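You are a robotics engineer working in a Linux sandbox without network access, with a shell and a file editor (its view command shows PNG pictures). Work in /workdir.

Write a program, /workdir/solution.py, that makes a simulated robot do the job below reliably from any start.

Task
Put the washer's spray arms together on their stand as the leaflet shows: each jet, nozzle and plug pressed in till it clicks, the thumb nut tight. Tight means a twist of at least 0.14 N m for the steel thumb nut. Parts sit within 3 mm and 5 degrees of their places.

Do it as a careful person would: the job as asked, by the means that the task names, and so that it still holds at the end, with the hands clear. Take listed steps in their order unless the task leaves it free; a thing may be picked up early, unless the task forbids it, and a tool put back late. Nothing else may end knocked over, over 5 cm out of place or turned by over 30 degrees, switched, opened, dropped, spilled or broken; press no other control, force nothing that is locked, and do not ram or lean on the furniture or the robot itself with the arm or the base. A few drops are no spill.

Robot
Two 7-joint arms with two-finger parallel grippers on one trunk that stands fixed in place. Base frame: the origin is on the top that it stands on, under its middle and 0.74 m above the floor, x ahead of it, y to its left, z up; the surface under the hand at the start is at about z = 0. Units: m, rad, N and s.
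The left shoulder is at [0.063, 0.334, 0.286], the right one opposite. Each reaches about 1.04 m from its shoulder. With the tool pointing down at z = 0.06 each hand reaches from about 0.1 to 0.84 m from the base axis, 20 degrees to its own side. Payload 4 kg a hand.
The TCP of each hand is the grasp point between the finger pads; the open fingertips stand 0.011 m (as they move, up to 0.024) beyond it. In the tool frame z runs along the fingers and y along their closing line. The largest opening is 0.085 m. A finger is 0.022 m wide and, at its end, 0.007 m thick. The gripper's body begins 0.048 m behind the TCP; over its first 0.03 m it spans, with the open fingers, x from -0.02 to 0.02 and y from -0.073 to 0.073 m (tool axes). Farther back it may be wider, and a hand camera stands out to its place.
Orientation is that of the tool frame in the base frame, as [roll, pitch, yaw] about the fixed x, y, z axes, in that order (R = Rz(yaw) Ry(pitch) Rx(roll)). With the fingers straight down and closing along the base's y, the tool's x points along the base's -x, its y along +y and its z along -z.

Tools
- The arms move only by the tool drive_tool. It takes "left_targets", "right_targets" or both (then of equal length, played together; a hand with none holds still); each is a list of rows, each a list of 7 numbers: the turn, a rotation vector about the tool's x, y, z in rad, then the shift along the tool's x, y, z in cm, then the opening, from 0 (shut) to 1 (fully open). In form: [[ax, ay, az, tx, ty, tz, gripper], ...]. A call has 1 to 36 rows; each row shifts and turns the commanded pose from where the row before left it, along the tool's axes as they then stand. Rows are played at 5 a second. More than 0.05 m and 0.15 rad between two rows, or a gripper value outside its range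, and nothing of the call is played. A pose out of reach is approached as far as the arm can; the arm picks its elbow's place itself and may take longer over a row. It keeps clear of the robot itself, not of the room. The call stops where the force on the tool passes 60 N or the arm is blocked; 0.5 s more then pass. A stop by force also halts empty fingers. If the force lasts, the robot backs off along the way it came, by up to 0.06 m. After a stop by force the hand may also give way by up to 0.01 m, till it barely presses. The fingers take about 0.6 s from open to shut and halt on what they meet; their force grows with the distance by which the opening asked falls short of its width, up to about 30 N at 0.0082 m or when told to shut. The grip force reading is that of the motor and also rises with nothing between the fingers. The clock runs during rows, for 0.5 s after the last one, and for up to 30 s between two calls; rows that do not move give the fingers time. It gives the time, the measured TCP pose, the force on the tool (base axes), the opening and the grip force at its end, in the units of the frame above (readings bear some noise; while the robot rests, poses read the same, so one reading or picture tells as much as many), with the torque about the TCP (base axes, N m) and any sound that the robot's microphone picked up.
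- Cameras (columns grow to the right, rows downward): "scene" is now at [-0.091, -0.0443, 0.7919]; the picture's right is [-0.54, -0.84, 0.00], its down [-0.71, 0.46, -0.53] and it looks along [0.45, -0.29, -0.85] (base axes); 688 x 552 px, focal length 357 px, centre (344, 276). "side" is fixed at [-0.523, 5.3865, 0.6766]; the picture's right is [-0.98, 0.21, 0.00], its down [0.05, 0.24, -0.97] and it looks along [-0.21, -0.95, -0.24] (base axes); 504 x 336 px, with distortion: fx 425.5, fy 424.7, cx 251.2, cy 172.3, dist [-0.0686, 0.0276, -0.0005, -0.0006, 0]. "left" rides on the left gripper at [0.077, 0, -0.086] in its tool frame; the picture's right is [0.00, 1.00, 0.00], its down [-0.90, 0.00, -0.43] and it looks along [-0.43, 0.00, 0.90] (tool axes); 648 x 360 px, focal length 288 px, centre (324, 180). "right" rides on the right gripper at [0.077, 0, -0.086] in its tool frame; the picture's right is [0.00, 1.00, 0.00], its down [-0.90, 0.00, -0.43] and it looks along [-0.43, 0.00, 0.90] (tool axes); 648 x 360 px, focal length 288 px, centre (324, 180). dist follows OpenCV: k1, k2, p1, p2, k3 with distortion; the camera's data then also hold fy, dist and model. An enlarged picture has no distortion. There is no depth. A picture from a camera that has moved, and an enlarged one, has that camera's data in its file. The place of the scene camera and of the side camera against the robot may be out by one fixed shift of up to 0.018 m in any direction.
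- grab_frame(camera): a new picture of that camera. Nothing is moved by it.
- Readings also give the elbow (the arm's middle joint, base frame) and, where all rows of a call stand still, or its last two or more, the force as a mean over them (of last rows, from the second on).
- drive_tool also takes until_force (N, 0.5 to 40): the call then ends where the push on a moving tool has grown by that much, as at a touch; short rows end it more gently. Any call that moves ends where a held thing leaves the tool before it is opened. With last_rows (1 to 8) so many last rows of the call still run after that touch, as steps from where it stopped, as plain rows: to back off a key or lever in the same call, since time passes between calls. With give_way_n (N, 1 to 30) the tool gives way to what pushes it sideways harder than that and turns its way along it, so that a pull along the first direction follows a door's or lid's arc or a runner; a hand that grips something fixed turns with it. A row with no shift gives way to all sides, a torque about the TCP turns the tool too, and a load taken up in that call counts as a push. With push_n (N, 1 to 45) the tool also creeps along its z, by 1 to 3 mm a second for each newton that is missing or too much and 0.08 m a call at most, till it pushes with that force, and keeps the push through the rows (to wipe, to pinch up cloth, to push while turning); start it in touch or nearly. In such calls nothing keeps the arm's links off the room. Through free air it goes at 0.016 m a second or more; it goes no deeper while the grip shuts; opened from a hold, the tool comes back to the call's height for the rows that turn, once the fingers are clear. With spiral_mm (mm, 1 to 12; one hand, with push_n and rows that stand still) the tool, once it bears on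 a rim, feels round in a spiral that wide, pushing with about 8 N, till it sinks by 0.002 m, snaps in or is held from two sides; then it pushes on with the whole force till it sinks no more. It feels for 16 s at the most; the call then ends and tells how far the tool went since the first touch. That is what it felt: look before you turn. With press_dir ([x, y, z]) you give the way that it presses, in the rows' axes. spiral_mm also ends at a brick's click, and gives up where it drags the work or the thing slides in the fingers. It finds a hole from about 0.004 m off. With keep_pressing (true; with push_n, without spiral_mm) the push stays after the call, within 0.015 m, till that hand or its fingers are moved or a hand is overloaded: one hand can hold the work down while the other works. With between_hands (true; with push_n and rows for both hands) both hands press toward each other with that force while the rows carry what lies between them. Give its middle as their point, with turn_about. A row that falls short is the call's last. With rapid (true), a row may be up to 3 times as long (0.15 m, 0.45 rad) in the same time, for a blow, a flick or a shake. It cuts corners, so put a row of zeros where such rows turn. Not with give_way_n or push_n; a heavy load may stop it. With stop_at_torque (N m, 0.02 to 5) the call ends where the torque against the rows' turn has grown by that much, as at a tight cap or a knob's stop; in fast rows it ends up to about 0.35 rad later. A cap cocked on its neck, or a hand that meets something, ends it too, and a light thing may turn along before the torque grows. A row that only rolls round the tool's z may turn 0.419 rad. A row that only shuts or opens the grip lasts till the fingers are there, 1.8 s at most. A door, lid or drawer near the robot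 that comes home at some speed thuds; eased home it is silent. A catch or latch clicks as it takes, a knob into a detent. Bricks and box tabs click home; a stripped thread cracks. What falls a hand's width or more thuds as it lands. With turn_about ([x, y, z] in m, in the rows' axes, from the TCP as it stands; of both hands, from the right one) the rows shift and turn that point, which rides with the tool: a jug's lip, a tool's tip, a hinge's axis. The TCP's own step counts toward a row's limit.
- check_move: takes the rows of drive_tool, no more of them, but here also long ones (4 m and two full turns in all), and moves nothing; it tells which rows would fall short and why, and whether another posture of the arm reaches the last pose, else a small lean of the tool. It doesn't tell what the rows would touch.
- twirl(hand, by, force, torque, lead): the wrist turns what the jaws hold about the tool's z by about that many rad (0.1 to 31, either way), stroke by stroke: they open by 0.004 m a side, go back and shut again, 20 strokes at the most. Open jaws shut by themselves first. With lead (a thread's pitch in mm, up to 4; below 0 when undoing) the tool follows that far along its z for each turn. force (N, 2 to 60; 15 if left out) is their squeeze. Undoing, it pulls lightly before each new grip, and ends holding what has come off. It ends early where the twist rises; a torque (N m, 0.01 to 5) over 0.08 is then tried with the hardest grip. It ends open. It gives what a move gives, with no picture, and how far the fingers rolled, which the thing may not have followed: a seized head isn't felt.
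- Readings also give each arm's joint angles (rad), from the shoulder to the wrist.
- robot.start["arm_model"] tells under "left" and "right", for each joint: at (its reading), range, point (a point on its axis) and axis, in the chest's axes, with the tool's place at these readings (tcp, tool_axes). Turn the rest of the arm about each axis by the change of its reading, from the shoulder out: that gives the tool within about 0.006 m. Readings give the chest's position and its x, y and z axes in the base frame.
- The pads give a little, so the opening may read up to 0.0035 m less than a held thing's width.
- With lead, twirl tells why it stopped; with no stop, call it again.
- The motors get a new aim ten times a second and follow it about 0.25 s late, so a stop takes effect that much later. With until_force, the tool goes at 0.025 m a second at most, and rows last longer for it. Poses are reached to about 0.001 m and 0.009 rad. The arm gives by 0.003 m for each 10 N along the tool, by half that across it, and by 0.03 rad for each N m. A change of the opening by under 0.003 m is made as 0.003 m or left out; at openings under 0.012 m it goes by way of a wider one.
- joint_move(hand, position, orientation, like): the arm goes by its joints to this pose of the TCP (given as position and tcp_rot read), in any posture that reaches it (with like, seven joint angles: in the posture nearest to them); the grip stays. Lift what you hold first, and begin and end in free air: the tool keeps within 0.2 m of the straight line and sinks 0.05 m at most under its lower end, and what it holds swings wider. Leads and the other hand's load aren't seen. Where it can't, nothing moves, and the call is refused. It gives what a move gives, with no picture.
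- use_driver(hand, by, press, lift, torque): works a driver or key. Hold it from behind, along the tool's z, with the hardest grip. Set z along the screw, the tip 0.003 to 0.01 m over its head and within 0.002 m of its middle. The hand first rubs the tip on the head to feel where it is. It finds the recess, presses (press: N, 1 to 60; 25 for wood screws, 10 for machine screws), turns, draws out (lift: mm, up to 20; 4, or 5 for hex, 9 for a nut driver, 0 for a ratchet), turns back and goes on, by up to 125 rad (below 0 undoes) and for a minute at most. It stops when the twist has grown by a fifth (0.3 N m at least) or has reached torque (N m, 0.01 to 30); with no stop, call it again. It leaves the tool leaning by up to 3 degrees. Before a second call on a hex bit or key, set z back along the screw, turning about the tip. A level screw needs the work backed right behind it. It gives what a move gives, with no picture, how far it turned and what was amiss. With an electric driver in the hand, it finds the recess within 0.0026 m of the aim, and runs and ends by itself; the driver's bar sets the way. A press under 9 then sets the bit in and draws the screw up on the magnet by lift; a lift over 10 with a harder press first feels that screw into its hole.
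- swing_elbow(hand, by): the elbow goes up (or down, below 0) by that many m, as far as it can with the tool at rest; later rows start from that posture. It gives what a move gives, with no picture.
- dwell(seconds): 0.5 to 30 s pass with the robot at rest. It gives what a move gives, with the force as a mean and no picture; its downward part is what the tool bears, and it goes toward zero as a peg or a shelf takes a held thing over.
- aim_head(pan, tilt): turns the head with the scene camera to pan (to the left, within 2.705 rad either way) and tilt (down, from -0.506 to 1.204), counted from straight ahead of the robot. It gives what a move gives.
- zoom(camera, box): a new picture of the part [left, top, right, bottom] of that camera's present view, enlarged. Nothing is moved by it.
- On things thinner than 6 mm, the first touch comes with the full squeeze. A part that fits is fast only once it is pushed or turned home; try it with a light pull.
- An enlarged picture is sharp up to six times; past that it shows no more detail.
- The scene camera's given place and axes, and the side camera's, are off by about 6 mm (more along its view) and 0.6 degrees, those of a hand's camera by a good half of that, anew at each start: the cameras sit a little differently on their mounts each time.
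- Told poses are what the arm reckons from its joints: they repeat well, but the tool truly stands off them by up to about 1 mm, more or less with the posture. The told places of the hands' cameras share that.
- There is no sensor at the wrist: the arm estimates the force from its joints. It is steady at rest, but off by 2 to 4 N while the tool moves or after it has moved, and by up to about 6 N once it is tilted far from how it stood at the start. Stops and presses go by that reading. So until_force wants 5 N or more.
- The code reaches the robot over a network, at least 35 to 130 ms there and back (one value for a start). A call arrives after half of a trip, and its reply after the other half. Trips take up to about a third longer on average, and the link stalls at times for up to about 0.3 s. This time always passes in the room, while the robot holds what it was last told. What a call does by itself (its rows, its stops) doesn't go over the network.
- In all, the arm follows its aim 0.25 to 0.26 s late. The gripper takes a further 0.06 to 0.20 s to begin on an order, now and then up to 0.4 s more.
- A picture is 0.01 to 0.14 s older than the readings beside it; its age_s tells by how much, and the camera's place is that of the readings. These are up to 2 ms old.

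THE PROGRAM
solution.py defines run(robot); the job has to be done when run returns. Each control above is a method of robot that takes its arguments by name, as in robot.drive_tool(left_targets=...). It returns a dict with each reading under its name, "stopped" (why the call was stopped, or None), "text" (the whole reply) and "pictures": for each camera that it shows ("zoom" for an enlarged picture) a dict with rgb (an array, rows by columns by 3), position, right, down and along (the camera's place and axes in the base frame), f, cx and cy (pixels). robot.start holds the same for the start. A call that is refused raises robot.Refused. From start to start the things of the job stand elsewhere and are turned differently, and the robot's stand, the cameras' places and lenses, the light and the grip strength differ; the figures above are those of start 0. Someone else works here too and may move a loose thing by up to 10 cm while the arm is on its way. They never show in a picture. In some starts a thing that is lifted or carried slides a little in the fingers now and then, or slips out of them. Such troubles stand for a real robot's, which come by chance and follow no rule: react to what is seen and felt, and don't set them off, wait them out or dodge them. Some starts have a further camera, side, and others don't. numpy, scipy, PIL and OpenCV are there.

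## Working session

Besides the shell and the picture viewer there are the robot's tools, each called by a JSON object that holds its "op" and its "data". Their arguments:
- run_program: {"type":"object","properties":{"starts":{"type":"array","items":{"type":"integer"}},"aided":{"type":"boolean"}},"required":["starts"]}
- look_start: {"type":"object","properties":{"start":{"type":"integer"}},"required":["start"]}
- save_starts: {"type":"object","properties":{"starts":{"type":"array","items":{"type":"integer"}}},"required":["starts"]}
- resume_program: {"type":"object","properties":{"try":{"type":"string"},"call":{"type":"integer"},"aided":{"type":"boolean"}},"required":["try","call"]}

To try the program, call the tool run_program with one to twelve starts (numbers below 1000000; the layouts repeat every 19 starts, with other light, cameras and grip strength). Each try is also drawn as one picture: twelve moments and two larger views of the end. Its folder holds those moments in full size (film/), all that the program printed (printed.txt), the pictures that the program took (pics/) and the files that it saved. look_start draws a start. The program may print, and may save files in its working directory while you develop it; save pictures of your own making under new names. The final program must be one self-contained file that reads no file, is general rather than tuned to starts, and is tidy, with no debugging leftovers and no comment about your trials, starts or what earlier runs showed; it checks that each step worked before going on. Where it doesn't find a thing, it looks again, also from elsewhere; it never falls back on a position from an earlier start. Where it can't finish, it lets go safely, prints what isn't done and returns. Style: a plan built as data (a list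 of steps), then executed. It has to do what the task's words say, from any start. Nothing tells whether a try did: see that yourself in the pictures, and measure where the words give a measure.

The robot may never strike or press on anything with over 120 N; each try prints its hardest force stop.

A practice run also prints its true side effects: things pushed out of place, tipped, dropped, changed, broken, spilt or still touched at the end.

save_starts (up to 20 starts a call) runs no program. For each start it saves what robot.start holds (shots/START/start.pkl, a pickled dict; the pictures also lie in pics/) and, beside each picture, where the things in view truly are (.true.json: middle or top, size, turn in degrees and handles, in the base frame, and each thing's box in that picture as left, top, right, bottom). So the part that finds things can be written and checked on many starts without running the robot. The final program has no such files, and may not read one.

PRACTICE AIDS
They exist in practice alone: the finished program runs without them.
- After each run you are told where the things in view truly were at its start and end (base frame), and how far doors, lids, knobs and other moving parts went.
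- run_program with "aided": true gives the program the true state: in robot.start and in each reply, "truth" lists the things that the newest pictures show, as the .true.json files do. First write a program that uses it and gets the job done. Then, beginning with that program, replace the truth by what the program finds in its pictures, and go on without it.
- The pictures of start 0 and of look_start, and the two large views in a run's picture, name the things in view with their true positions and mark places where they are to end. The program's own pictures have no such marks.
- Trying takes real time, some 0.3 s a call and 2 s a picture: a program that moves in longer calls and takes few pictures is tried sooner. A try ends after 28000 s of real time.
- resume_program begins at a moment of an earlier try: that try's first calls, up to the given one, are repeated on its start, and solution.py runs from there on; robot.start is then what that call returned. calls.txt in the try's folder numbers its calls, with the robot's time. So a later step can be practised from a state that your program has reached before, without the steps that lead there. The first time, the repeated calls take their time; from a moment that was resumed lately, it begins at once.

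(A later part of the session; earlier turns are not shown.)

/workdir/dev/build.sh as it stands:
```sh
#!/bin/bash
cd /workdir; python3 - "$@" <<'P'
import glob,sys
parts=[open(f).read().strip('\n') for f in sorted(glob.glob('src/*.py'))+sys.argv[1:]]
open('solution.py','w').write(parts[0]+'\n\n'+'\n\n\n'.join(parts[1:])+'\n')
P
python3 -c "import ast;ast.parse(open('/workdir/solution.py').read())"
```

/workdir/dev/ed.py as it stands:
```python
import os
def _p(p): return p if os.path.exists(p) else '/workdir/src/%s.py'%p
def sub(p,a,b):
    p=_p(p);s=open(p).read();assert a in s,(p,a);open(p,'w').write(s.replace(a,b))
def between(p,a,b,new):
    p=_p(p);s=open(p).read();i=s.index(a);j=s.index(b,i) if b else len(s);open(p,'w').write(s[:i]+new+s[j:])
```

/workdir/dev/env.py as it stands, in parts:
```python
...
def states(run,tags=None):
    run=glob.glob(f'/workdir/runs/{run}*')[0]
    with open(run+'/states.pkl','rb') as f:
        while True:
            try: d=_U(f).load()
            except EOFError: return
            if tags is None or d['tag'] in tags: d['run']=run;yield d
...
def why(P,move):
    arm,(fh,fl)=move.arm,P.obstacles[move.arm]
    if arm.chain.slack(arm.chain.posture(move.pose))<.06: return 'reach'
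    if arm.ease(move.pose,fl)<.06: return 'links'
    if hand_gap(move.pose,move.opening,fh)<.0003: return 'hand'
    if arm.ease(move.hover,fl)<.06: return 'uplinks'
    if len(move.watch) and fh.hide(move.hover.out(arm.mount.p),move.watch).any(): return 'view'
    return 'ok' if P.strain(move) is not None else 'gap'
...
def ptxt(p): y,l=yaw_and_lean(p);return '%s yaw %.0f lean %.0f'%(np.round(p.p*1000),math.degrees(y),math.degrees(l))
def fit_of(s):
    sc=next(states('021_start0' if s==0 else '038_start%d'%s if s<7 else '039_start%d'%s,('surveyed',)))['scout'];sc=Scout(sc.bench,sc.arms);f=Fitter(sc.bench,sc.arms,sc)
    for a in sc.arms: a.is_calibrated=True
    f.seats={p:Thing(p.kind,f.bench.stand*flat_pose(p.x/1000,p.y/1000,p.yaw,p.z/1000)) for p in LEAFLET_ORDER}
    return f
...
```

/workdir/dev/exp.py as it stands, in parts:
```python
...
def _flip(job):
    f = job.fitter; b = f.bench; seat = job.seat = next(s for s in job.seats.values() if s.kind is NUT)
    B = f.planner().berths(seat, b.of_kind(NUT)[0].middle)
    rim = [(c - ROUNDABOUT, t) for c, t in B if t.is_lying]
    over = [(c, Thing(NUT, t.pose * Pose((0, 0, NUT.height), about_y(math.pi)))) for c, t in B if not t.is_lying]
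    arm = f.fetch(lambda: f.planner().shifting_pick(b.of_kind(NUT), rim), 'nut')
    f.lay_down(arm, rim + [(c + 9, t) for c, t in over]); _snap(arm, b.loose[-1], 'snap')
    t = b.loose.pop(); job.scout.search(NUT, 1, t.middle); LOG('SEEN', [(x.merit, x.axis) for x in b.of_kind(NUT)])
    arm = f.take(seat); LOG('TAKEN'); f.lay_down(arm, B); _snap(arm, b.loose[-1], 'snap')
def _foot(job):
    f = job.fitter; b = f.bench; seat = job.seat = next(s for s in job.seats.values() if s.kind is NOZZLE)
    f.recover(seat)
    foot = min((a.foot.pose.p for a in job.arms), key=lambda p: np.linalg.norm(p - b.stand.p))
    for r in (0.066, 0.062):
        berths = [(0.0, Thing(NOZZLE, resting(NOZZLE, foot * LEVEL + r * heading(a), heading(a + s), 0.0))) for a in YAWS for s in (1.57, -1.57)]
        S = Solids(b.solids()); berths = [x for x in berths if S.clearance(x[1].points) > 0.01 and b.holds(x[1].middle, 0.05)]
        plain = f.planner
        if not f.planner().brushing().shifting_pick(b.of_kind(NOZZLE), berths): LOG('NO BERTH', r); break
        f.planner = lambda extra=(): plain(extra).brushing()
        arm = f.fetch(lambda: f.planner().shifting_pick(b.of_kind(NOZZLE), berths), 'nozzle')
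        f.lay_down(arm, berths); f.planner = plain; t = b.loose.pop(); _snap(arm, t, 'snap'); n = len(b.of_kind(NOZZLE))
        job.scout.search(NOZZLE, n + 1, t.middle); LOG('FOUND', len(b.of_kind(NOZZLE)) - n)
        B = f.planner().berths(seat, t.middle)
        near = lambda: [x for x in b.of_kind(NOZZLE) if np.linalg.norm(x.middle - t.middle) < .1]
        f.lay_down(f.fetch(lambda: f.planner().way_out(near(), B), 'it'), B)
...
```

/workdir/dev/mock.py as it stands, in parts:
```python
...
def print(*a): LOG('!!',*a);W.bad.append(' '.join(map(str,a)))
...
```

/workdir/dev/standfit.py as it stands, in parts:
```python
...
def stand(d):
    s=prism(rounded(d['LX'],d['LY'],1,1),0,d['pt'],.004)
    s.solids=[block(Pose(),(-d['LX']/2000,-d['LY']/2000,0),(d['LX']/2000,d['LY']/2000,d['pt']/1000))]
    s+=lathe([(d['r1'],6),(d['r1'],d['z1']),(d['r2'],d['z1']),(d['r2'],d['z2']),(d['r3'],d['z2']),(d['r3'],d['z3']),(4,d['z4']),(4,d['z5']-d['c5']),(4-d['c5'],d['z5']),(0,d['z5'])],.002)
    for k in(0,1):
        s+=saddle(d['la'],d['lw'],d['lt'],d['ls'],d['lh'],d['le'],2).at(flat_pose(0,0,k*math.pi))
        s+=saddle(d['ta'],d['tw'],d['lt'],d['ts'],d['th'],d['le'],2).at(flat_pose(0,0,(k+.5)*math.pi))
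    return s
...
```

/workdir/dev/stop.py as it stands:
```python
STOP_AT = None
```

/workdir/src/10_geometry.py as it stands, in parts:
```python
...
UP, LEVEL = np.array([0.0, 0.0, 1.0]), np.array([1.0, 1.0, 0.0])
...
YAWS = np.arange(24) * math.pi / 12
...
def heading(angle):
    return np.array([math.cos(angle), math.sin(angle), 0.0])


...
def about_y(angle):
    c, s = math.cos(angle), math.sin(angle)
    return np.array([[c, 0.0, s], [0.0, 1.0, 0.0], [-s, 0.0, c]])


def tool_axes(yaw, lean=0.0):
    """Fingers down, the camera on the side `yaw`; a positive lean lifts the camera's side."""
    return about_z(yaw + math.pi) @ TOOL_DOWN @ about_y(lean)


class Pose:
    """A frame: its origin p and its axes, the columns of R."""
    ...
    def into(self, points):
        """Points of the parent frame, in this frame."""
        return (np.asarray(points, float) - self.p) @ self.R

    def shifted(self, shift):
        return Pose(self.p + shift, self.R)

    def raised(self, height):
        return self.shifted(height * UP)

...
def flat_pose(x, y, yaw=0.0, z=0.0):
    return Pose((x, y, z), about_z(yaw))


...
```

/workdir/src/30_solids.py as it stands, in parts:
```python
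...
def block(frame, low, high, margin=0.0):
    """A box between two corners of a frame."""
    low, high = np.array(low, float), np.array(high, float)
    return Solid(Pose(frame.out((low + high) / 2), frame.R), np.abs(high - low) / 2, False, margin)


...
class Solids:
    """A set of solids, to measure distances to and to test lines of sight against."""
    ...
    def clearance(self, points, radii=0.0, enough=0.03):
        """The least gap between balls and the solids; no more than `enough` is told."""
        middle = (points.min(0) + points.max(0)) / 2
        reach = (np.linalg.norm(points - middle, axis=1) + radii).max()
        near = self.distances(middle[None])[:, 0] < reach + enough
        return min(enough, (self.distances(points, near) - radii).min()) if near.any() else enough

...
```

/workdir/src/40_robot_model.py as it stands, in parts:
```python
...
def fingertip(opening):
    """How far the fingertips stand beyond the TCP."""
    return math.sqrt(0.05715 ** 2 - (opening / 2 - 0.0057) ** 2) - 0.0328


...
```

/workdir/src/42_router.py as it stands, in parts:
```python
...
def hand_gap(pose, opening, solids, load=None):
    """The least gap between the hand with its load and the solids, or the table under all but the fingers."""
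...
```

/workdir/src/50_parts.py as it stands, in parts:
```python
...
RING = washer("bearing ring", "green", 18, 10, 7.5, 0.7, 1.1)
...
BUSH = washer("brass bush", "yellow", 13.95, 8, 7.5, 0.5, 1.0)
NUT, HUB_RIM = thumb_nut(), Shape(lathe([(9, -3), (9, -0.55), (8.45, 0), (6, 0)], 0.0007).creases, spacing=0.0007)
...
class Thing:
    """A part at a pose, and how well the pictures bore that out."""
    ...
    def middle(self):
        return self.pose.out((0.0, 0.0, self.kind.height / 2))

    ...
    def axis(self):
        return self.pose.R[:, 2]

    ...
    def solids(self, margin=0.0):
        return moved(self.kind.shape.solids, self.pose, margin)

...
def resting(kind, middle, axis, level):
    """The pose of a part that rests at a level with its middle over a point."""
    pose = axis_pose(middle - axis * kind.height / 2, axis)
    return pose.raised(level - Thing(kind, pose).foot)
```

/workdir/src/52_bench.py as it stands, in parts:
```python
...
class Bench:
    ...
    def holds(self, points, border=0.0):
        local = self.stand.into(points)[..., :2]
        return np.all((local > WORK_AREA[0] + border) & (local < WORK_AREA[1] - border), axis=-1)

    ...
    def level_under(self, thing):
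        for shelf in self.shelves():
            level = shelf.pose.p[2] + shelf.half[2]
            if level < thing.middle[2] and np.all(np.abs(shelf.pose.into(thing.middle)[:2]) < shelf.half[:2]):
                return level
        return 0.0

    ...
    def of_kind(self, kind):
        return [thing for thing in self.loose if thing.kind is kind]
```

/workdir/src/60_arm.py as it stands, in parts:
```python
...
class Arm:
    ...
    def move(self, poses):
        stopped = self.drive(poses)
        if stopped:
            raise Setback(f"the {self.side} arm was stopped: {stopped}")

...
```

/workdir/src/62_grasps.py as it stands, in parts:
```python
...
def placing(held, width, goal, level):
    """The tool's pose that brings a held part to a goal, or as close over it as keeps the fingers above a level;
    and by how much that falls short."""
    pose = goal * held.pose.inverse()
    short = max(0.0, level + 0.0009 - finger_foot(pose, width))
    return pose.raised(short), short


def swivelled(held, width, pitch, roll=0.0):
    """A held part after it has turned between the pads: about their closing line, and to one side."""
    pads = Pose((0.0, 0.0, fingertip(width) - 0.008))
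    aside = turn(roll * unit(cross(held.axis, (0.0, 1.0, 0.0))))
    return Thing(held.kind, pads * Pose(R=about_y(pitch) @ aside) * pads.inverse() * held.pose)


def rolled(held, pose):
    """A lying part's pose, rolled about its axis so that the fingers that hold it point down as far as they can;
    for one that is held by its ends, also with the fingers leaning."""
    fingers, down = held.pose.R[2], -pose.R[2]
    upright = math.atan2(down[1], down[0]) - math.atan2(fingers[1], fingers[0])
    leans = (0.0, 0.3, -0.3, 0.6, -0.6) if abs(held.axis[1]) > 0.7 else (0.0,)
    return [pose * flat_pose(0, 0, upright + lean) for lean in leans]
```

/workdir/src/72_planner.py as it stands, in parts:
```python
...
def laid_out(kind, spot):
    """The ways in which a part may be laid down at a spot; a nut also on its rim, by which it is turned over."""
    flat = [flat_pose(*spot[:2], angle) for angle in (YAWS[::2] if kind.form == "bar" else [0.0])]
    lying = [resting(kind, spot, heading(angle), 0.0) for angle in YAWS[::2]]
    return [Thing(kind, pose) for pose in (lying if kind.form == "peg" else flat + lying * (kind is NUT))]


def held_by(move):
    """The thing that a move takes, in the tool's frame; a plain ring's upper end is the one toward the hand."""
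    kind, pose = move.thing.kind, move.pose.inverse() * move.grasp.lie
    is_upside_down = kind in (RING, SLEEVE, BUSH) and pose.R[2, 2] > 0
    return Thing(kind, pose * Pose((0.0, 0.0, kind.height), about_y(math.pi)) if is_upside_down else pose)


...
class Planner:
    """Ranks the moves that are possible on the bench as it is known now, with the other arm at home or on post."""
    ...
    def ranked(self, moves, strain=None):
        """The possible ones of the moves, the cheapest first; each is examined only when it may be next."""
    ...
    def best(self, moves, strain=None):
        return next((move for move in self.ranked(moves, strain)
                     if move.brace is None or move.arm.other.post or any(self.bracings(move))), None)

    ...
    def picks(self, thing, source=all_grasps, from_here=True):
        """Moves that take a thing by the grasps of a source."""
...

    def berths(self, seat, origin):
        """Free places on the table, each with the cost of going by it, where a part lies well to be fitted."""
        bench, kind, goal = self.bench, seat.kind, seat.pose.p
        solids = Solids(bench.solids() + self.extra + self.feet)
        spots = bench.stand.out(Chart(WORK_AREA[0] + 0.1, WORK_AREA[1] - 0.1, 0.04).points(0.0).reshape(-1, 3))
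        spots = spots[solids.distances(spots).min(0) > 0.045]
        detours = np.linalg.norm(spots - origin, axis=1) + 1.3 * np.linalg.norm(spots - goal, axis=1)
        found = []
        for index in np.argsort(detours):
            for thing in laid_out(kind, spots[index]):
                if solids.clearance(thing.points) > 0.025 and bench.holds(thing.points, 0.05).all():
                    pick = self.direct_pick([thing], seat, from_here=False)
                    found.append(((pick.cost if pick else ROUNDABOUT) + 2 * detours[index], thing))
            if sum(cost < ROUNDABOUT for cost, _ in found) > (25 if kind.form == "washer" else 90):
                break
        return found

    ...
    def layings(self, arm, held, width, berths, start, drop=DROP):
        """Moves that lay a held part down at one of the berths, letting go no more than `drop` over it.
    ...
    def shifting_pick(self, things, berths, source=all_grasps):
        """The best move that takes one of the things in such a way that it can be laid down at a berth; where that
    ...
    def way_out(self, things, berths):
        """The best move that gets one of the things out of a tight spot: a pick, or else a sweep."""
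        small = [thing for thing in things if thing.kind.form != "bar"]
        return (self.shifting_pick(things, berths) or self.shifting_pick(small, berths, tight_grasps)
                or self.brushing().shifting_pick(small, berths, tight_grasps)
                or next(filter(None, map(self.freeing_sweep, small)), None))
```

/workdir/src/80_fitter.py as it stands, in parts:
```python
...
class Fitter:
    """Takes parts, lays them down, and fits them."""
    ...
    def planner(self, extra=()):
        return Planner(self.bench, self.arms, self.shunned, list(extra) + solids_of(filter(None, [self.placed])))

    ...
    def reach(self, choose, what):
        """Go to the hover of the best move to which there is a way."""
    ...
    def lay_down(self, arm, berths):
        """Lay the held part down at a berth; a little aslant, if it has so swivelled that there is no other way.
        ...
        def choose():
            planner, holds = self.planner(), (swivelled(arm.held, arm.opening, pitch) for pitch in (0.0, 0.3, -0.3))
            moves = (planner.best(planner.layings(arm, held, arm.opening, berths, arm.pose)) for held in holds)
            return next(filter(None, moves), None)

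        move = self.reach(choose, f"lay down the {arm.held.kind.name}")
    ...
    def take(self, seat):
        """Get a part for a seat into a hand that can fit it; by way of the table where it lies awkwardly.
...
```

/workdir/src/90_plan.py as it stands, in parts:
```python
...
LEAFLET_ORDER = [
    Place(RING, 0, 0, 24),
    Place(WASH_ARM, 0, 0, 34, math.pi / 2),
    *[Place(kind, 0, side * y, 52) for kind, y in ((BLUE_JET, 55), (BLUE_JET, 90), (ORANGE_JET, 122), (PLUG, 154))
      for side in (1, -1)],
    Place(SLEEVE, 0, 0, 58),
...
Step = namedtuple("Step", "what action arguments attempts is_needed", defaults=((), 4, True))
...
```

```bash
cd /workdir && python3 - <<'E'
exec(open('dev/ed.py').read())
sub('72_planner','''    def berths(self, seat, origin):''','''    def is_dead_end(self, thing):
        """Whether a thing is a nut on its rim that no hand could take with the hub away from it."""
        return thing.kind is NUT and thing.is_lying and not self.best(
            move for move in self.picks(thing, from_here=False) if held_by(move).axis[2] < -0.45)

    def berths(self, seat, origin):''')
sub('72_planner','''                if solids.clearance(thing.points) > 0.025 and bench.holds(thing.points, 0.05).all():
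''','''                is_free = solids.clearance(thing.points) > 0.025 and bench.holds(thing.points, 0.05).all()
                if is_free and not self.is_dead_end(thing):
''')
s=open('dev/exp.py').read()
s=s[:s.index('def _foot')]+"PLAN[2:] = [Step('flip', _flip, (), 1, False)]\n"
open('dev/exp_flip.py','w').write(s)
E
dev/build.sh dev/hooks.py dev/stop.py dev/exp_flip.py
```

```text
(no output)
```

{"op": "run_program", "data": {"starts": [35,42], "aided": true}}

```text
start 35: the program ran to its end; ended at 168 s after 62 calls; force stops 0; side effects: none; picture: runs/054_start35/film.png
truly, at the start (base frame, m): bearing ring middle [0.109, 0.235, 0.005], turned -45.0 degrees; wide wash arm middle [0.172, -0.111, 0.012], turned 83.0 degrees; spacer sleeve middle [0.542, -0.199, 0.011], turned -29.0 degrees; narrow rinse arm middle [0.269, -0.374, 0.008], turned -115.0 degrees; brass bush middle [0.379, -0.524, 0.004], turned 14.0 degrees; steel thumb nut middle [0.593, -0.486, 0.008], turned -99.0 degrees; red rinse nozzle middle [0.436, -0.348, 0.007], turned 110.0 degrees; red rinse nozzle middle [0.423, -0.284, 0.013], turned 12.0 degrees; red rinse nozzle middle [0.549, -0.282, 0.007], turned -1.0 degrees; red rinse nozzle middle [0.481, -0.393, 0.007], turned -113.0 degrees; blue wash jet middle [0.416, 0.323, 0.009], turned -68.0 degrees; blue wash jet middle [0.147, 0.093, 0.009], turned 125.0 degrees; blue wash jet middle [0.671, 0.124, 0.009], turned 68.0 degrees; blue wash jet middle [0.521, -0.04, 0.009], turned 134.0 degrees; orange wash jet middle [0.336, -0.227, 0.015], turned -12.0 degrees; orange wash jet middle [0.431, 0.125, 0.009], turned 105.0 degrees
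truly, at the end (base frame, m): bearing ring middle [0.109, 0.235, 0.005], turned -45.0 degrees; wide wash arm middle [0.172, -0.111, 0.012], turned 83.0 degrees; spacer sleeve middle [0.542, -0.199, 0.011], turned -29.0 degrees; narrow rinse arm middle [0.269, -0.374, 0.008], turned -115.0 degrees; brass bush middle [0.379, -0.524, 0.004], turned 14.0 degrees; steel thumb nut middle [0.631, -0.433, 0.015], turned -31.0 degrees; red rinse nozzle middle [0.436, -0.348, 0.007], turned 110.0 degrees; red rinse nozzle middle [0.423, -0.284, 0.013], turned 12.0 degrees; red rinse nozzle middle [0.549, -0.282, 0.007], turned -1.0 degrees; red rinse nozzle middle [0.481, -0.393, 0.007], turned -113.0 degrees; blue wash jet middle [0.416, 0.323, 0.009], turned -68.0 degrees; blue wash jet middle [0.147, 0.093, 0.009], turned 125.0 degrees; blue wash jet middle [0.671, 0.124, 0.009], turned 68.0 degrees; blue wash jet middle [0.521, -0.04, 0.009], turned 134.0 degrees; orange wash jet middle [0.336, -0.227, 0.015], turned -12.0 degrees; orange wash jet middle [0.431, 0.125, 0.009], turned 105.0 degrees
#33 counts [1, 1, 1, 1, 1, 1, 2, 2, 4, 4] 2
#60 flip: there is no way to turn the thumb nut over
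#62 The spray arms are put together.

start 42: the program ran to its end; ended at 259 s after 71 calls; force stops 0; side effects: none; picture: runs/054_start42/film.png
truly, at the start (base frame, m): bearing ring middle [0.566, 0.299, 0.005], turned -34.0 degrees; wide wash arm middle [0.17, 0.15, 0.012], turned 173.0 degrees; spacer sleeve middle [0.323, -0.238, 0.011], turned -90.0 degrees; narrow rinse arm middle [0.286, -0.294, 0.008], turned -94.0 degrees; brass bush middle [0.409, -0.36, 0.004], turned 130.0 degrees; steel thumb nut middle [0.292, -0.441, 0.008], turned -17.0 degrees; red rinse nozzle middle [0.109, -0.216, 0.007], turned 45.0 degrees; red rinse nozzle middle [0.241, -0.229, 0.007], turned -128.0 degrees; blue wash jet middle [0.138, -0.019, 0.009], turned -3.0 degrees; blue wash jet middle [0.424, 0.246, 0.009], turned -11.0 degrees; blue wash jet middle [0.124, 0.221, 0.009], turned -39.0 degrees; orange wash jet middle [0.318, -0.02, 0.015], turned -21.0 degrees; orange wash jet middle [0.355, 0.331, 0.009], turned 11.0 degrees; black end plug middle [0.229, 0.435, 0.009], turned -33.0 degrees; black end plug middle [0.356, 0.409, 0.009], turned -57.0 degrees; leaflet middle [0.543, -0.002, 0.133], turned -97.0 degrees
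truly, at the end (base frame, m): bearing ring middle [0.566, 0.299, 0.005], turned -34.0 degrees; wide wash arm middle [0.17, 0.15, 0.012], turned 173.0 degrees; spacer sleeve middle [0.323, -0.238, 0.011], turned -90.0 degrees; narrow rinse arm middle [0.286, -0.294, 0.008], turned -94.0 degrees; brass bush middle [0.409, -0.36, 0.004], turned 130.0 degrees; steel thumb nut middle [0.443, -0.354, 0.008], turned -130.0 degrees; red rinse nozzle middle [0.11, -0.412, 0.007], turned -104.0 degrees; red rinse nozzle middle [0.109, -0.216, 0.007], turned 45.0 degrees; red rinse nozzle middle [0.241, -0.229, 0.007], turned -128.0 degrees; red rinse nozzle middle [0.198, -0.486, 0.007], turned -18.0 degrees; blue wash jet middle [0.138, -0.019, 0.009], turned -3.0 degrees; blue wash jet middle [0.225, -0.062, 0.015], turned 2.0 degrees; blue wash jet middle [0.424, 0.246, 0.009], turned -11.0 degrees; blue wash jet middle [0.124, 0.221, 0.009], turned -39.0 degrees; orange wash jet middle [0.318, -0.02, 0.015], turned -21.0 degrees; orange wash jet middle [0.355, 0.331, 0.009], turned 11.0 degrees
#39 counts [1, 1, 1, 1, 1, 1, 2, 2, 4, 4] 2
#66 flip: the right arm was stopped: stopped (right hand): the held thing left the tool; the commanded pose is now the measured one
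#67 the thumb nut has slipped from the fingers
#71 The spray arms are put together.
```

```bash
cd /workdir && for s in 35 42; do awk -F'[# ]' '$2>40 && $2<100' runs/054_start$s*/log.txt | grep -v 'survey pic.*boards 2 $' | cut -c1-170 | head -30; done
cat > /tmp/d6.py <<'E'
exec(open('dev/env.py').read())
sc=next(states('054_start35',('surveyed',)))['scout'];b=sc.bench
for a in sc.arms: a.is_calibrated=True
f=Fitter(b,sc.arms,sc);P=f.planner()
seat=Thing(NUT,b.stand*flat_pose(0,0,0,.104))
n=b.of_kind(NUT)[0];B=P.berths(seat,n.middle);b.loose.remove(n)
flat=[(c,t) for c,t in B if not t.is_lying]
over=[(c, Thing(NUT, t.pose * Pose((0, 0, NUT.height), about_y(math.pi)))) for c, t in flat]
for c,t in B:
    if t.is_lying and np.linalg.norm(t.middle[:2]-(.631,-.433))<.02:
        b.loose.append(t);P=f.planner()
        ms=[m for m in P.picks(t) if held_by(m).axis[2]<-.45]
        ok=list(P.ranked(ms))
        print(t.axis,Counter(why(P,m) for m in ms),[(m.arm.side,ptxt(m.pose)) for m in ok[:2]],bool(P.shifting_pick([t],flat)),bool(P.shifting_pick([t],over)))
        b.loose.remove(t)
E
python3 /tmp/d6.py
```

```text
#42 93s STEP flip  real 107 cpu 43
#42 93s  berths 288 16.6s
#44 127s  travel left True [137.3 609.7 390. ] yaw 74 lean 0 0.1s
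#47 132s  travel right True [ 595.6 -493.2   64.9] yaw -75 lean -30 0.1s
#49 132s   survey pic 22 2.4s loose 18 boards 2 ['m0.73 [-0.  -1.   0.4] true [-0.8  1.6 -0.3] tilt 0 yaw -99.0']
#52 139s  feel short 0.5 F [ 0.3  1.  -1. ] w 40.5
#54 141s  gripped thumb nut -0.52 cost 0.52 w 29.5
#56 153s  travel right True [ 613.8 -449.2   52.2] yaw 60 lean 60 0.1s
#58 155s  feel short 1.1 F [-0.6  0.7  3.5] w 29.5
#60 156s !! flip: there is no way to turn the thumb nut over
#60 156s STEP take the hands away  real 171 cpu 67
#62 168s  travel right True [ 137.6 -609.2  390. ] yaw -74 lean 0 0.2s
#62 168s !! The spray arms are put together.
#62 168s END real 177 cpu 67
#43 183s  travel left True [ 293.7 -434.6   64.9] yaw 75 lean -30 0.6s
#45 183s   survey pic 22 2.3s loose 18 boards 2 ['m0.78 [-0.   1.7  0.4] true [ 0.1 -1.5 -0.1] tilt 0 yaw -17.0']
#48 189s  feel short 0.6 F [-0.6  0.5 -0.2] w 40.4
#50 191s  gripped thumb nut -0.52 cost 0.52 w 30.0
#52 200s  travel left True [ 425.1 -399.8   52.2] yaw -30 lean 60 0.3s
#54 202s  feel short 1.8 F [-1.1  0.1  2.1] w 29.6
#59 221s  travel left True [137.6 609.5 390. ] yaw 74 lean 0 1.0s
#61 225s  travel right True [ 450.4 -414.4   67.1] yaw -30 lean -30 0.1s
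#63 228s  feel short 0.8 F [-0.7  1.3  0.6] w 40.4
#65 230s  gripped thumb nut -0.52 cost 1.17 w 28.8
#66 237s >> joint_move {'hand': 'right', 'position': [0.5285900566070533, -0.30734967382107314, 0.27217062018784555], 'like': [-0.4146794846685633, 0.8253012416137682, 0.
#66 237s !! flip: the right arm was stopped: stopped (right hand): the held thing left the tool; the commanded pose is now the measured one
#66 237s STEP take the hands away  real 244 cpu 100
#67 237s !! the thumb nut has slipped from the fingers
#67 237s  search thumb nut 1 [ 0.5 -0.3  0.2]
#68 241s  travel right True [ 448.5 -351.5  256.6] yaw 45 lean 15 0.1s
#71 259s  travel right True [ 262.  -537.9  390. ] yaw -46 lean 0 0.1s
#71 259s !! The spray arms are put together.
#71 259s END real 271 cpu 115
[-1.  0.  0.] Counter({'reach': 204, 'ok': 26, 'hand': 8, 'uplinks': 2}) [('right', '[ 616. -430.   31.] yaw 180 lean -39'), ('right', '[ 616. -430.   31.] yaw 180 lean -39')] True False
[-0.866 -0.5    0.   ] Counter({'reach': 148, 'ok': 92}) [('right', '[ 617. -435.   30.] yaw 30 lean 46'), ('right', '[ 618. -434.   32.] yaw 30 lean 38')] True False
[-0.5   -0.866  0.   ] Counter({'reach': 120, 'ok': 116, 'uplinks': 4}) [('right', '[ 621. -437.   32.] yaw 60 lean 30'), ('right', '[ 621. -437.   32.] yaw -120 lean -30')] True False
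[-0. -1.  0.] Counter({'reach': 124, 'ok': 106, 'uplinks': 10}) [('right', '[ 625. -438.   32.] yaw 90 lean 30'), ('right', '[ 625. -438.   32.] yaw 90 lean 38')] True False
[ 0.5   -0.866  0.   ] Counter({'reach': 164, 'ok': 48, 'links': 24, 'uplinks': 4}) [('right', '[ 628. -437.   32.] yaw 120 lean 30'), ('right', '[ 628. -437.   32.] yaw -60 lean -30')] True False
```

```bash
cd /workdir && python3 - <<'E'
exec(open('dev/ed.py').read())
sub('72_planner','''                is_free = solids.clearance(thing.points) > 0.025 and bench.holds(thing.points, 0.05).all()
                if is_free and not self.is_dead_end(thing):
''','''                if solids.clearance(thing.points) > 0.025 and bench.holds(thing.points, 0.05).all():
''')
sub('80_fitter','''            moves = (planner.best(planner.layings(arm, held, arm.opening, berths, arm.pose)) for held in holds)
            return next(filter(None, moves), None)
''','''            moves = (planner.ranked(planner.layings(arm, held, arm.opening, berths, arm.pose)) for held in holds)
            return next((move for move in itertools.chain.from_iterable(moves) if not planner.is_dead_end(move.thing)), None)
''')
sub('dev/exp_flip.py',"    f.lay_down(arm, rim + [(c + 9, t) for c, t in over]);","""    de = Planner.is_dead_end
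    Planner.is_dead_end = lambda s, t: t.is_lying and not s.best(m for m in s.picks(t, from_here=False) if held_by(m).axis[2] > 0.45)
    f.lay_down(arm, rim + [(c + 9, t) for c, t in over]); Planner.is_dead_end = de;""")
E
dev/build.sh dev/hooks.py dev/stop.py dev/exp_flip.py
```

```text
(no output)
```

{"op": "run_program", "data": {"starts": [35,40], "aided": true}}

```text
start 35: the program ran to its end; ended at 180 s after 69 calls; force stops 0; side effects: none; picture: runs/055_start35/film.png
truly, at the start (base frame, m): bearing ring middle [0.109, 0.235, 0.005], turned -45.0 degrees; wide wash arm middle [0.172, -0.111, 0.012], turned 83.0 degrees; spacer sleeve middle [0.542, -0.199, 0.011], turned -29.0 degrees; narrow rinse arm middle [0.269, -0.374, 0.008], turned -115.0 degrees; brass bush middle [0.379, -0.524, 0.004], turned 14.0 degrees; steel thumb nut middle [0.593, -0.486, 0.008], turned -99.0 degrees; red rinse nozzle middle [0.436, -0.348, 0.007], turned 110.0 degrees; red rinse nozzle middle [0.423, -0.284, 0.013], turned 12.0 degrees; red rinse nozzle middle [0.549, -0.282, 0.007], turned -1.0 degrees; red rinse nozzle middle [0.481, -0.393, 0.007], turned -113.0 degrees; blue wash jet middle [0.416, 0.323, 0.009], turned -68.0 degrees; blue wash jet middle [0.147, 0.093, 0.009], turned 125.0 degrees; blue wash jet middle [0.671, 0.124, 0.009], turned 68.0 degrees; blue wash jet middle [0.521, -0.04, 0.009], turned 134.0 degrees; orange wash jet middle [0.336, -0.227, 0.015], turned -12.0 degrees; orange wash jet middle [0.431, 0.125, 0.009], turned 105.0 degrees
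truly, at the end (base frame, m): bearing ring middle [0.109, 0.235, 0.005], turned -45.0 degrees; wide wash arm middle [0.172, -0.111, 0.012], turned 83.0 degrees; spacer sleeve middle [0.542, -0.199, 0.011], turned -29.0 degrees; narrow rinse arm middle [0.269, -0.374, 0.008], turned -115.0 degrees; brass bush middle [0.379, -0.524, 0.004], turned 14.0 degrees; steel thumb nut middle [0.574, -0.39, 0.015], turned -2.0 degrees; red rinse nozzle middle [0.436, -0.348, 0.007], turned 110.0 degrees; red rinse nozzle middle [0.423, -0.284, 0.013], turned 12.0 degrees; red rinse nozzle middle [0.549, -0.282, 0.007], turned -1.0 degrees; red rinse nozzle middle [0.481, -0.393, 0.007], turned -113.0 degrees; blue wash jet middle [0.416, 0.323, 0.009], turned -68.0 degrees; blue wash jet middle [0.147, 0.093, 0.009], turned 125.0 degrees; blue wash jet middle [0.671, 0.124, 0.009], turned 68.0 degrees; blue wash jet middle [0.521, -0.04, 0.009], turned 134.0 degrees; orange wash jet middle [0.336, -0.227, 0.015], turned -12.0 degrees; orange wash jet middle [0.431, 0.125, 0.009], turned 105.0 degrees
#33 counts [1, 1, 1, 1, 1, 1, 2, 2, 4, 4] 2
#68 flip: the fingers met something by the thumb nut
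#69 The spray arms are put together.

start 40: the program ran to its end; ended at 320 s after 107 calls; force stops 0; side effects: none; picture: runs/055_start40/film.png
truly, at the start (base frame, m): bearing ring middle [0.506, -0.012, 0.005], turned 155.0 degrees; wide wash arm middle [0.393, 0.13, 0.012], turned -1.0 degrees; spacer sleeve middle [0.163, -0.274, 0.011], turned 7.0 degrees; narrow rinse arm middle [0.42, -0.366, 0.008], turned -91.0 degrees; brass bush middle [0.393, -0.509, 0.004], turned -68.0 degrees; steel thumb nut middle [0.466, -0.431, 0.008], turned 85.0 degrees; red rinse nozzle middle [0.301, -0.322, 0.007], turned -54.0 degrees; red rinse nozzle middle [0.265, -0.386, 0.007], turned 178.0 degrees; red rinse nozzle middle [0.527, -0.459, 0.007], turned -21.0 degrees; red rinse nozzle middle [0.137, -0.217, 0.007], turned 174.0 degrees; blue wash jet middle [0.145, 0.043, 0.009], turned 172.0 degrees; blue wash jet middle [0.211, -0.034, 0.009], turned -143.0 degrees; blue wash jet middle [0.324, 0.357, 0.009], turned 90.0 degrees; blue wash jet middle [0.359, -0.068, 0.015], turned -147.0 degrees; orange wash jet middle [0.188, 0.167, 0.009], turned -143.0 degrees; orange wash jet middle [0.439, 0.025, 0.009], turned 11.0 degrees
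truly, at the end (base frame, m): bearing ring middle [0.506, -0.012, 0.005], turned 155.0 degrees; wide wash arm middle [0.393, 0.13, 0.012], turned -1.0 degrees; spacer sleeve middle [0.163, -0.274, 0.011], turned 7.0 degrees; narrow rinse arm middle [0.42, -0.366, 0.008], turned -91.0 degrees; brass bush middle [0.393, -0.509, 0.004], turned -68.0 degrees; steel thumb nut middle [0.538, -0.529, 0.008], turned -50.0 degrees; red rinse nozzle middle [0.301, -0.322, 0.007], turned -54.0 degrees; red rinse nozzle middle [0.265, -0.386, 0.007], turned 178.0 degrees; red rinse nozzle middle [0.527, -0.459, 0.007], turned -21.0 degrees; red rinse nozzle middle [0.137, -0.217, 0.007], turned 174.0 degrees; blue wash jet middle [0.145, 0.043, 0.009], turned 172.0 degrees; blue wash jet middle [0.211, -0.034, 0.009], turned -143.0 degrees; blue wash jet middle [0.324, 0.357, 0.009], turned 90.0 degrees; blue wash jet middle [0.359, -0.068, 0.015], turned -147.0 degrees; orange wash jet middle [0.188, 0.167, 0.009], turned -143.0 degrees; orange wash jet middle [0.439, 0.025, 0.009], turned 11.0 degrees
#26 counts [1, 1, 1, 1, 1, 1, 2, 2, 4, 4] 2
#105 flip: the fingers did not close on the thumb nut
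#107 The spray arms are put together.
```

```bash
cd /workdir && for s in 35 40; do awk -F'[# ]' '$2>40 && $2<140' runs/055_start$s*/log.txt | grep -v 'survey pic.*boards 2 $' | grep -v 'feel\|390. ' | cut -c1-150 | head -40; done
```

```text
#42 109s STEP flip  real 152 cpu 60
#42 109s  berths 338 2.2s
#47 135s  travel right True [ 595.9 -493.    64.9] yaw -75 lean -30 0.1s
#49 135s   survey pic 22 2.5s loose 18 boards 2 ['m0.73 [-0.5 -1.3  0.3] true [-0.6  1.7 -0.3] tilt 0 yaw -99.0']
#54 143s  gripped thumb nut -0.52 cost 0.52 w 29.5
#56 156s  travel right True [ 544.4 -412.2   52.2] yaw 90 lean 60 0.2s
#65 173s  travel right True [ 542.9 -383.3   67.1] yaw 101 lean -30 0.3s
#67 175s >> drive_tool {'until_force': 8.0} ["stopped in row 7 (right hand): the force on the tool changed by as much as was asked; the commanded pose
#68 176s !! flip: the fingers met something by the thumb nut
#68 176s STEP take the hands away  real 237 cpu 71
#69 180s !! The spray arms are put together.
#69 180s END real 241 cpu 71
#46 170s  travel right True [ 462.3 -529.5   64.9] yaw -75 lean -30 0.1s
#48 170s   survey pic 21 3.6s loose 18 boards 2 ['m0.74 [ 1.5 -3.4  0.2] true [-0.1  1.3 -0.3] tilt 0 yaw 81.0']
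#53 180s  gripped thumb nut -0.52 cost 0.52 w 29.6
#56 191s  travel right True [ 545.8 -528.1   52.1] yaw -90 lean 60 0.3s
#65 210s  travel right True [ 548.5 -556.5   67.1] yaw -68 lean -30 0.3s
#69 216s  gripped thumb nut -0.52 cost 2.12 w 30.4
#71 228s  travel right True [ 581.2 -446.2   52.2] yaw 75 lean 60 0.3s
#75 233s  laid down [ 210. -280.    8.]
#75 233s  laid down [ 210. -280.    8.]
#76 233s SNAP snap 22 
#76 233s  search thumb nut 1 [ 0.6 -0.4  0. ]
#77 237s  travel right True [ 548.5 -551.5  256.6] yaw 45 lean 15 0.1s
#79 237s SEEN [(0.6026454373904586, array([ 0.,  0., -1.]))]
#79 237s  berths 364 2.5s
#81 266s  travel right True [ 586.6 -433.1   64.9] yaw -45 lean -30 0.1s
#83 266s   survey pic 25 3.1s loose 18 boards 2 ['m0.71 [-1.1  1.2 -0.3] ']
#88 279s  gripped thumb nut -0.52 cost 0.52 w 29.1
#91 290s  travel right True [ 545.8 -526.7   52.2] yaw -90 lean 60 0.2s
#100 308s  travel right True [ 548.5 -556.5   67.1] yaw -68 lean -30 0.3s
#105 315s !! flip: the fingers did not close on the thumb nut
#105 315s STEP take the hands away  real 416 cpu 108
#107 320s !! The spray arms are put together.
#107 320s END real 422 cpu 108
```

```bash
cd /workdir && cp -r src backup/src_055 && python3 - <<'E'
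exec(open('dev/ed.py').read())
between('72_planner','def laid_out(','def held_by(','''def laid_out(kind, spot):
    """The ways in which a part may be laid down at a spot."""
    if kind.form == "peg":
        return [Thing(kind, resting(kind, spot, heading(angle), 0.0)) for angle in YAWS[::2]]
    if kind.form == "bar":
        return [Thing(kind, flat_pose(*spot[:2], angle)) for angle in YAWS[::2]]
    return [Thing(kind, resting(kind, spot, axis, 0.0)) for axis in ((UP, -UP) if kind is NUT else (UP,))]


def tipped(held, width):
    """A thin ring that is held on edge, or a nut that is held upside down, is let go part way tipped over, and falls
    flat by itself. Gives the part as it will lie then, in the tool's frame."""
    if held.kind in (RING, BUSH) and abs(held.axis[0]) > 0.9:
        return swivelled(held, width, math.copysign(0.8, held.axis[0]))
    if held.kind is NUT and held.axis[2] > 0:
        fallen = swivelled(held, width, math.copysign(1.18, held.axis[0]))
        return Thing(NUT, fallen.pose.shifted(-0.005 * fallen.axis))
    return held


''')
between('72_planner','    def is_dead_end(','    def berths(','')
between('72_planner','        """Moves that lay a held part down at one','                if short < drop:','''        """Moves that lay a held part down at one of the berths, letting go no more than `drop` over it."""
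        fallen, turns = tipped(held, width), YAWS[::3] if held.kind.form == "washer" else [0.0]
        for cost, berth in berths:
            for goal in rolled(held, berth.pose) if berth.is_lying else [berth.pose * flat_pose(0, 0, a) for a in turns]:
                pose, short = placing(fallen if berth.axis[2] > 0.9 else held, width, goal.raised(0.0003), 0.0)
''')
between('80_fitter','        """Lay the held part down at a berth;','        move = self.reach(choose, f"lay down','''        """Lay the held part down at a berth; a little aslant, if it has so swivelled that there is no other way."""
        def choose():
            planner, holds = self.planner(), (swivelled(arm.held, arm.opening, pitch) for pitch in (0.0, 0.3, -0.3))
            moves = (planner.best(planner.layings(arm, held, arm.opening, berths, arm.pose)) for held in holds)
            return next(filter(None, moves), None)

''')
between('80_fitter','        if move.thing.kind is NUT and move.thing.is_lying:','\n    def take(','')
E
grep -n "def axis_pose" -A8 src/10_geometry.py
cat > /tmp/d7.py <<'E'
exec(open('dev/env.py').read())
rng=np.random.default_rng(int(sys.argv[1]))
for s in map(int,sys.argv[2:]):
    f=fit_of(s);b=f.bench;seat=f.seats[LEAFLET_ORDER[-1]]
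    b.loose=[];b.fitted=list(f.seats.values())[:-1]
    for a in f.arms: a.pose=a.home
    for k in range(5):
        p=seat.pose.p*LEVEL+rng.uniform(-1,1,3)*(.2,.3,0)
        t=Thing(NUT,resting(NUT,p,-UP,0.));t=Thing(NUT,t.pose.raised(b.level_under(Thing(NUT,t.pose.raised(.004)))))
        if Solids(b.solids()+[a.foot for a in f.arms]).clearance(t.points+.002*UP)<0: continue
        b.loose=[t];P=f.planner();t0=time.time();B=P.berths(seat,t.middle);m=P.way_out([t],B)
        if m is None or m.grasp is None: print(s,b.stand.into(p),'none' if m is None else 'sweep');continue
        b.loose=[];P=f.planner();h=held_by(m);l=P.best(P.layings(m.arm,h,m.grasp.width,B,m.pose));true=Thing(NUT,l.pose*h.pose)
        print(s,b.stand.into(p),m.arm.side,ptxt(m.pose),'->',ptxt(l.pose),'cost %.1f'%l.cost,'elev %.0f foot %.1f'%(math.degrees(math.asin(true.axis[2])),1000*true.foot),'%.0fs'%(time.time()-t0),flush=True)
E
python3 /tmp/d7.py 1 0 2 4 > /tmp/a.txt & python3 /tmp/d7.py 2 8 11 16; wait; cat /tmp/a.txt
```

```text
116:def axis_pose(origin, axis):
117-    """A frame whose z runs along `axis`, and whose y is level."""
118-    z = unit(axis)
119-    y = unit(cross(UP, z)) if abs(z[2]) < 0.9999 else np.array([0.0, 1.0, 0.0])
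120-    return Pose(origin, np.column_stack([cross(y, z), y, z]))
8 [-0.095 -0.121  0.   ] left [ 278. -120.   34.] yaw 75 lean 0 -> [ 223. -159.   28.] yaw 75 lean 0 cost 20.8 elev -90 foot 0.3 14s
8 [-0.163  0.06   0.   ] right [208.  65.  30.] yaw -60 lean 15 -> [221. 125.  30.] yaw -60 lean 15 cost 20.7 elev -90 foot 0.3 11s
8 [-0.125 -0.267  0.   ] left [ 249. -266.   28.] yaw 75 lean 0 -> [ 303. -199.   28.] yaw 75 lean 0 cost 20.8 elev -90 foot 0.3 10s
8 [0.063 0.037 0.   ] right [439.  49.  35.] yaw 75 lean -13 -> [538.  90.  30.] yaw 120 lean -13 cost 20.9 elev -90 foot 0.3 23s
11 [0.053 0.281 0.   ] right [431. 275.  30.] yaw -60 lean -15 -> [468. 195.  30.] yaw -60 lean -15 cost 20.8 elev -90 foot 0.3 12s
11 [-0.043 -0.188  0.   ] left [ 332. -189.   28.] yaw 60 lean 0 -> [ 265. -201.   28.] yaw 60 lean 0 cost 20.8 elev -90 foot 0.3 8s
11 [0.004 0.235 0.   ] right [380. 234.  28.] yaw -30 lean 0 -> [305. 199.  28.] yaw -30 lean 0 cost 20.8 elev -90 foot 0.3 10s
11 [-0.073  0.254  0.   ] right [302. 254.  28.] yaw -30 lean 0 -> [345. 199.  28.] yaw -30 lean 0 cost 20.8 elev -90 foot 0.3 9s
11 [ 0.078 -0.236  0.   ] left [ 453. -237.   28.] yaw 75 lean 0 -> [ 505. -201.   28.] yaw 75 lean 0 cost 20.8 elev -90 foot 0.3 10s
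16 [-0.12  0.23  0.  ] right [256.  80.  28.] yaw -75 lean 0 -> [346.  90.  28.] yaw -75 lean 0 cost 20.9 elev -90 foot 0.3 10s
16 [0.139 0.087 0.   ] left [515. -64.  28.] yaw 75 lean 0 -> [506.  49.  28.] yaw 75 lean 0 cost 20.9 elev -90 foot 0.3 10s
16 [0.006 0.056 0.   ] none
16 [-0.025  0.235  0.   ] right [350.  85.  28.] yaw -75 lean 0 -> [426.  90.  28.] yaw -75 lean 0 cost 20.8 elev -90 foot 0.3 12s
16 [ 0.132 -0.001  0.   ] right [ 512. -157.   29.] yaw 135 lean 38 -> [431.  44.  30.] yaw 135 lean 38 cost 21.0 elev -90 foot 0.3 7s
0 [0.005 0.27  0.   ] left [ 380. -179.   28.] yaw 75 lean 0 -> [ 385. -250.   28.] yaw 75 lean 0 cost 20.7 elev -90 foot 0.3 16s
0 [ 0.131 -0.054  0.   ] right [ 501. -510.   29.] yaw 45 lean 38 -> [ 420. -655.   30.] yaw 45 lean 38 cost 20.9 elev -90 foot 0.3 11s
0 [-0.189  0.152  0.   ] left [ 189. -293.   30.] yaw 60 lean -15 -> [ 228. -365.   30.] yaw 60 lean -15 cost 20.7 elev -90 foot 0.3 12s
0 [-0.068  0.173  0.   ] left [ 307. -277.   28.] yaw 30 lean 0 -> [ 225. -330.   28.] yaw 30 lean 0 cost 20.8 elev -90 foot 0.3 11s
2 [-0.019 -0.22   0.   ] left [ 357. -366.   30.] yaw 75 lean -15 -> [ 266. -347.   30.] yaw 75 lean -15 cost 20.8 elev -90 foot 0.3 12s
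2 [-0.119 -0.143  0.   ] left [ 256. -294.   28.] yaw 75 lean 0 -> [ 224. -191.   28.] yaw 75 lean 0 cost 20.7 elev -90 foot 0.3 10s
2 [0.185 0.135 0.   ] left [559. -16.  28.] yaw 180 lean 0 -> [504.  49.  28.] yaw 180 lean 0 cost 20.8 elev -90 foot 0.3 9s
2 [-0.089 -0.204  0.   ] left [ 286. -350.   30.] yaw 75 lean -15 -> [ 226. -307.   30.] yaw 75 lean -15 cost 20.9 elev -90 foot 0.3 9s
4 [ 0.006 -0.23   0.   ] left [ 281. -280.   28.] yaw 75 lean 0 -> [ 205. -250.   28.] yaw 75 lean 0 cost 20.8 elev -90 foot 0.3 8s
4 [-0.184  0.017  0.   ] left [ 98. -37.  30.] yaw -30 lean -17 -> [ 133. -134.   30.] yaw -30 lean -17 cost 20.7 elev -90 foot 0.3 8s
4 [-0.175  0.085  0.   ] right [103.  38.  30.] yaw 30 lean -15 -> [128. 113.  30.] yaw 30 lean -15 cost 20.8 elev -90 foot 0.3 7s
```

```bash
cd /workdir && sed -n 1,60p src/40_robot_model.py | cut -c1-150; cat > /tmp/d8.py <<'E'
exec(open('dev/env.py').read())
S=Solids([block(Pose(),(5,5,0),(6,6,1))])
for h in (.008,.016,.022,.03):
    ok=[]
    for l in np.arange(-1.2,1.6,.02):
        R=tool_axes(0.,l);p=Pose(np.array([0,0,h])-R@(0,0,fingertip(.03)-.008),R)
        if hand_gap(p,.04,S)>.0003: ok.append(l)
    print(h,min(ok),max(ok))
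E
python3 /tmp/d8.py
```

```text
# ---------------------------------------------------------------- the robot's shape and kinematics

WIDEST = 0.085
PAD_HALF_WIDTH, PAD_THICKNESS, PAD_LENGTH = 0.011, 0.007, 0.0375
LINK_RADII = (0.056, 0.052, 0.048)
JOINT_STIFFNESS = np.array([1100.0] * 4 + [500.0] * 3)
TOOL_GIVE = np.diag([0.00015, 0.00015, 0.0003])


def fingertip(opening):
    """How far the fingertips stand beyond the TCP."""
    return math.sqrt(0.05715 ** 2 - (opening / 2 - 0.0057) ** 2) - 0.0328


def finger_solids(opening):
    tip, inner, tool = fingertip(opening), opening / 2, Pose()
    solids = []
    for side in (1, -1):
        solids += [block(tool, (-PAD_HALF_WIDTH, side * inner, tip - PAD_LENGTH),
                         (PAD_HALF_WIDTH, side * (inner + PAD_THICKNESS), tip)),
                   block(tool, (-0.0085, side * (inner + PAD_THICKNESS), tip - PAD_LENGTH),
                         (0.0085, side * (inner + 0.0135), tip - 0.0065))]
    return solids


def palm_solids(opening):
    """The heel of the hand, its palm and the finger links, in the tool's frame."""
    tip, inner, tool = fingertip(opening), opening / 2, Pose()
    solids = [block(tool, (-0.019, -0.02, -0.062), (0.019, 0.02, -0.046)),
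              block(tool, (-0.019, -0.04, -0.1), (0.019, 0.04, -0.062))]
    for side in (1, -1):
        hinge, knee = (0.0, side * (inner + 0.008), tip - 0.043), (0.0, side * (inner + 0.025), tip - 0.052)
        knuckle = (0.0, side * (0.057 + 0.11 * opening), -0.062 - 0.25 * opening)
        for a, b, half_width in ((hinge, knee, 0.0135), (knee, knuckle, 0.0135),
                                 (knuckle, (0.0, side * 0.03, -0.088), 0.008),
                                 (hinge, (0.0, side * 0.0127, -0.083), 0.0195)):
            length = np.linalg.norm(np.subtract(b, a))
            along = unit(np.subtract(b, a))
            frame = Pose(a, np.column_stack([(1.0, 0.0, 0.0), np.cross(along, (1.0, 0.0, 0.0)), along]))
            solids.append(block(frame, (-half_width, -0.006, -0.005), (half_width, 0.006, length + 0.005)))
    return solids


def wrist_solids():
    """The gripper's body, and the cameras and the box that stand out from it, in the tool's frame."""
    tool = Pose()
    return [drum(tool, 0.039, -0.2, -0.098),
            block(tool, (-0.056, -0.019, -0.118), (-0.031, 0.019, -0.08)),
            block(CAMERA_MOUNT, (-0.015, -0.014, -0.027), (0.015, 0.014, -0.001)),
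            rod((0.037, 0.0, -0.118), (0.07, 0.0, -0.103), 0.007),
            block(tool, (0.036, -0.046, -0.166), (0.081, 0.046, -0.134))]


@functools.lru_cache(maxsize=None)
def hand_balls(opening_mm):
    """The hand as clusters of (points, radius) in the tool's frame: fingers, heel, palm and wrist."""
    opening = opening_mm / 1000
    heel, *palm = palm_solids(opening)
    return [(np.vstack([surface(solid, spacing) for solid in solids]), radius)
            for solids, spacing, radius in ((finger_solids(opening), 0.0075, 0.0), ([heel], 0.007, 0.002),
0.008 -0.8399999999999996 1.060000000000002
0.016 -0.8999999999999997 1.1400000000000021
0.022 -0.9399999999999997 1.2000000000000022
0.03 -0.9999999999999998 1.2600000000000022
```

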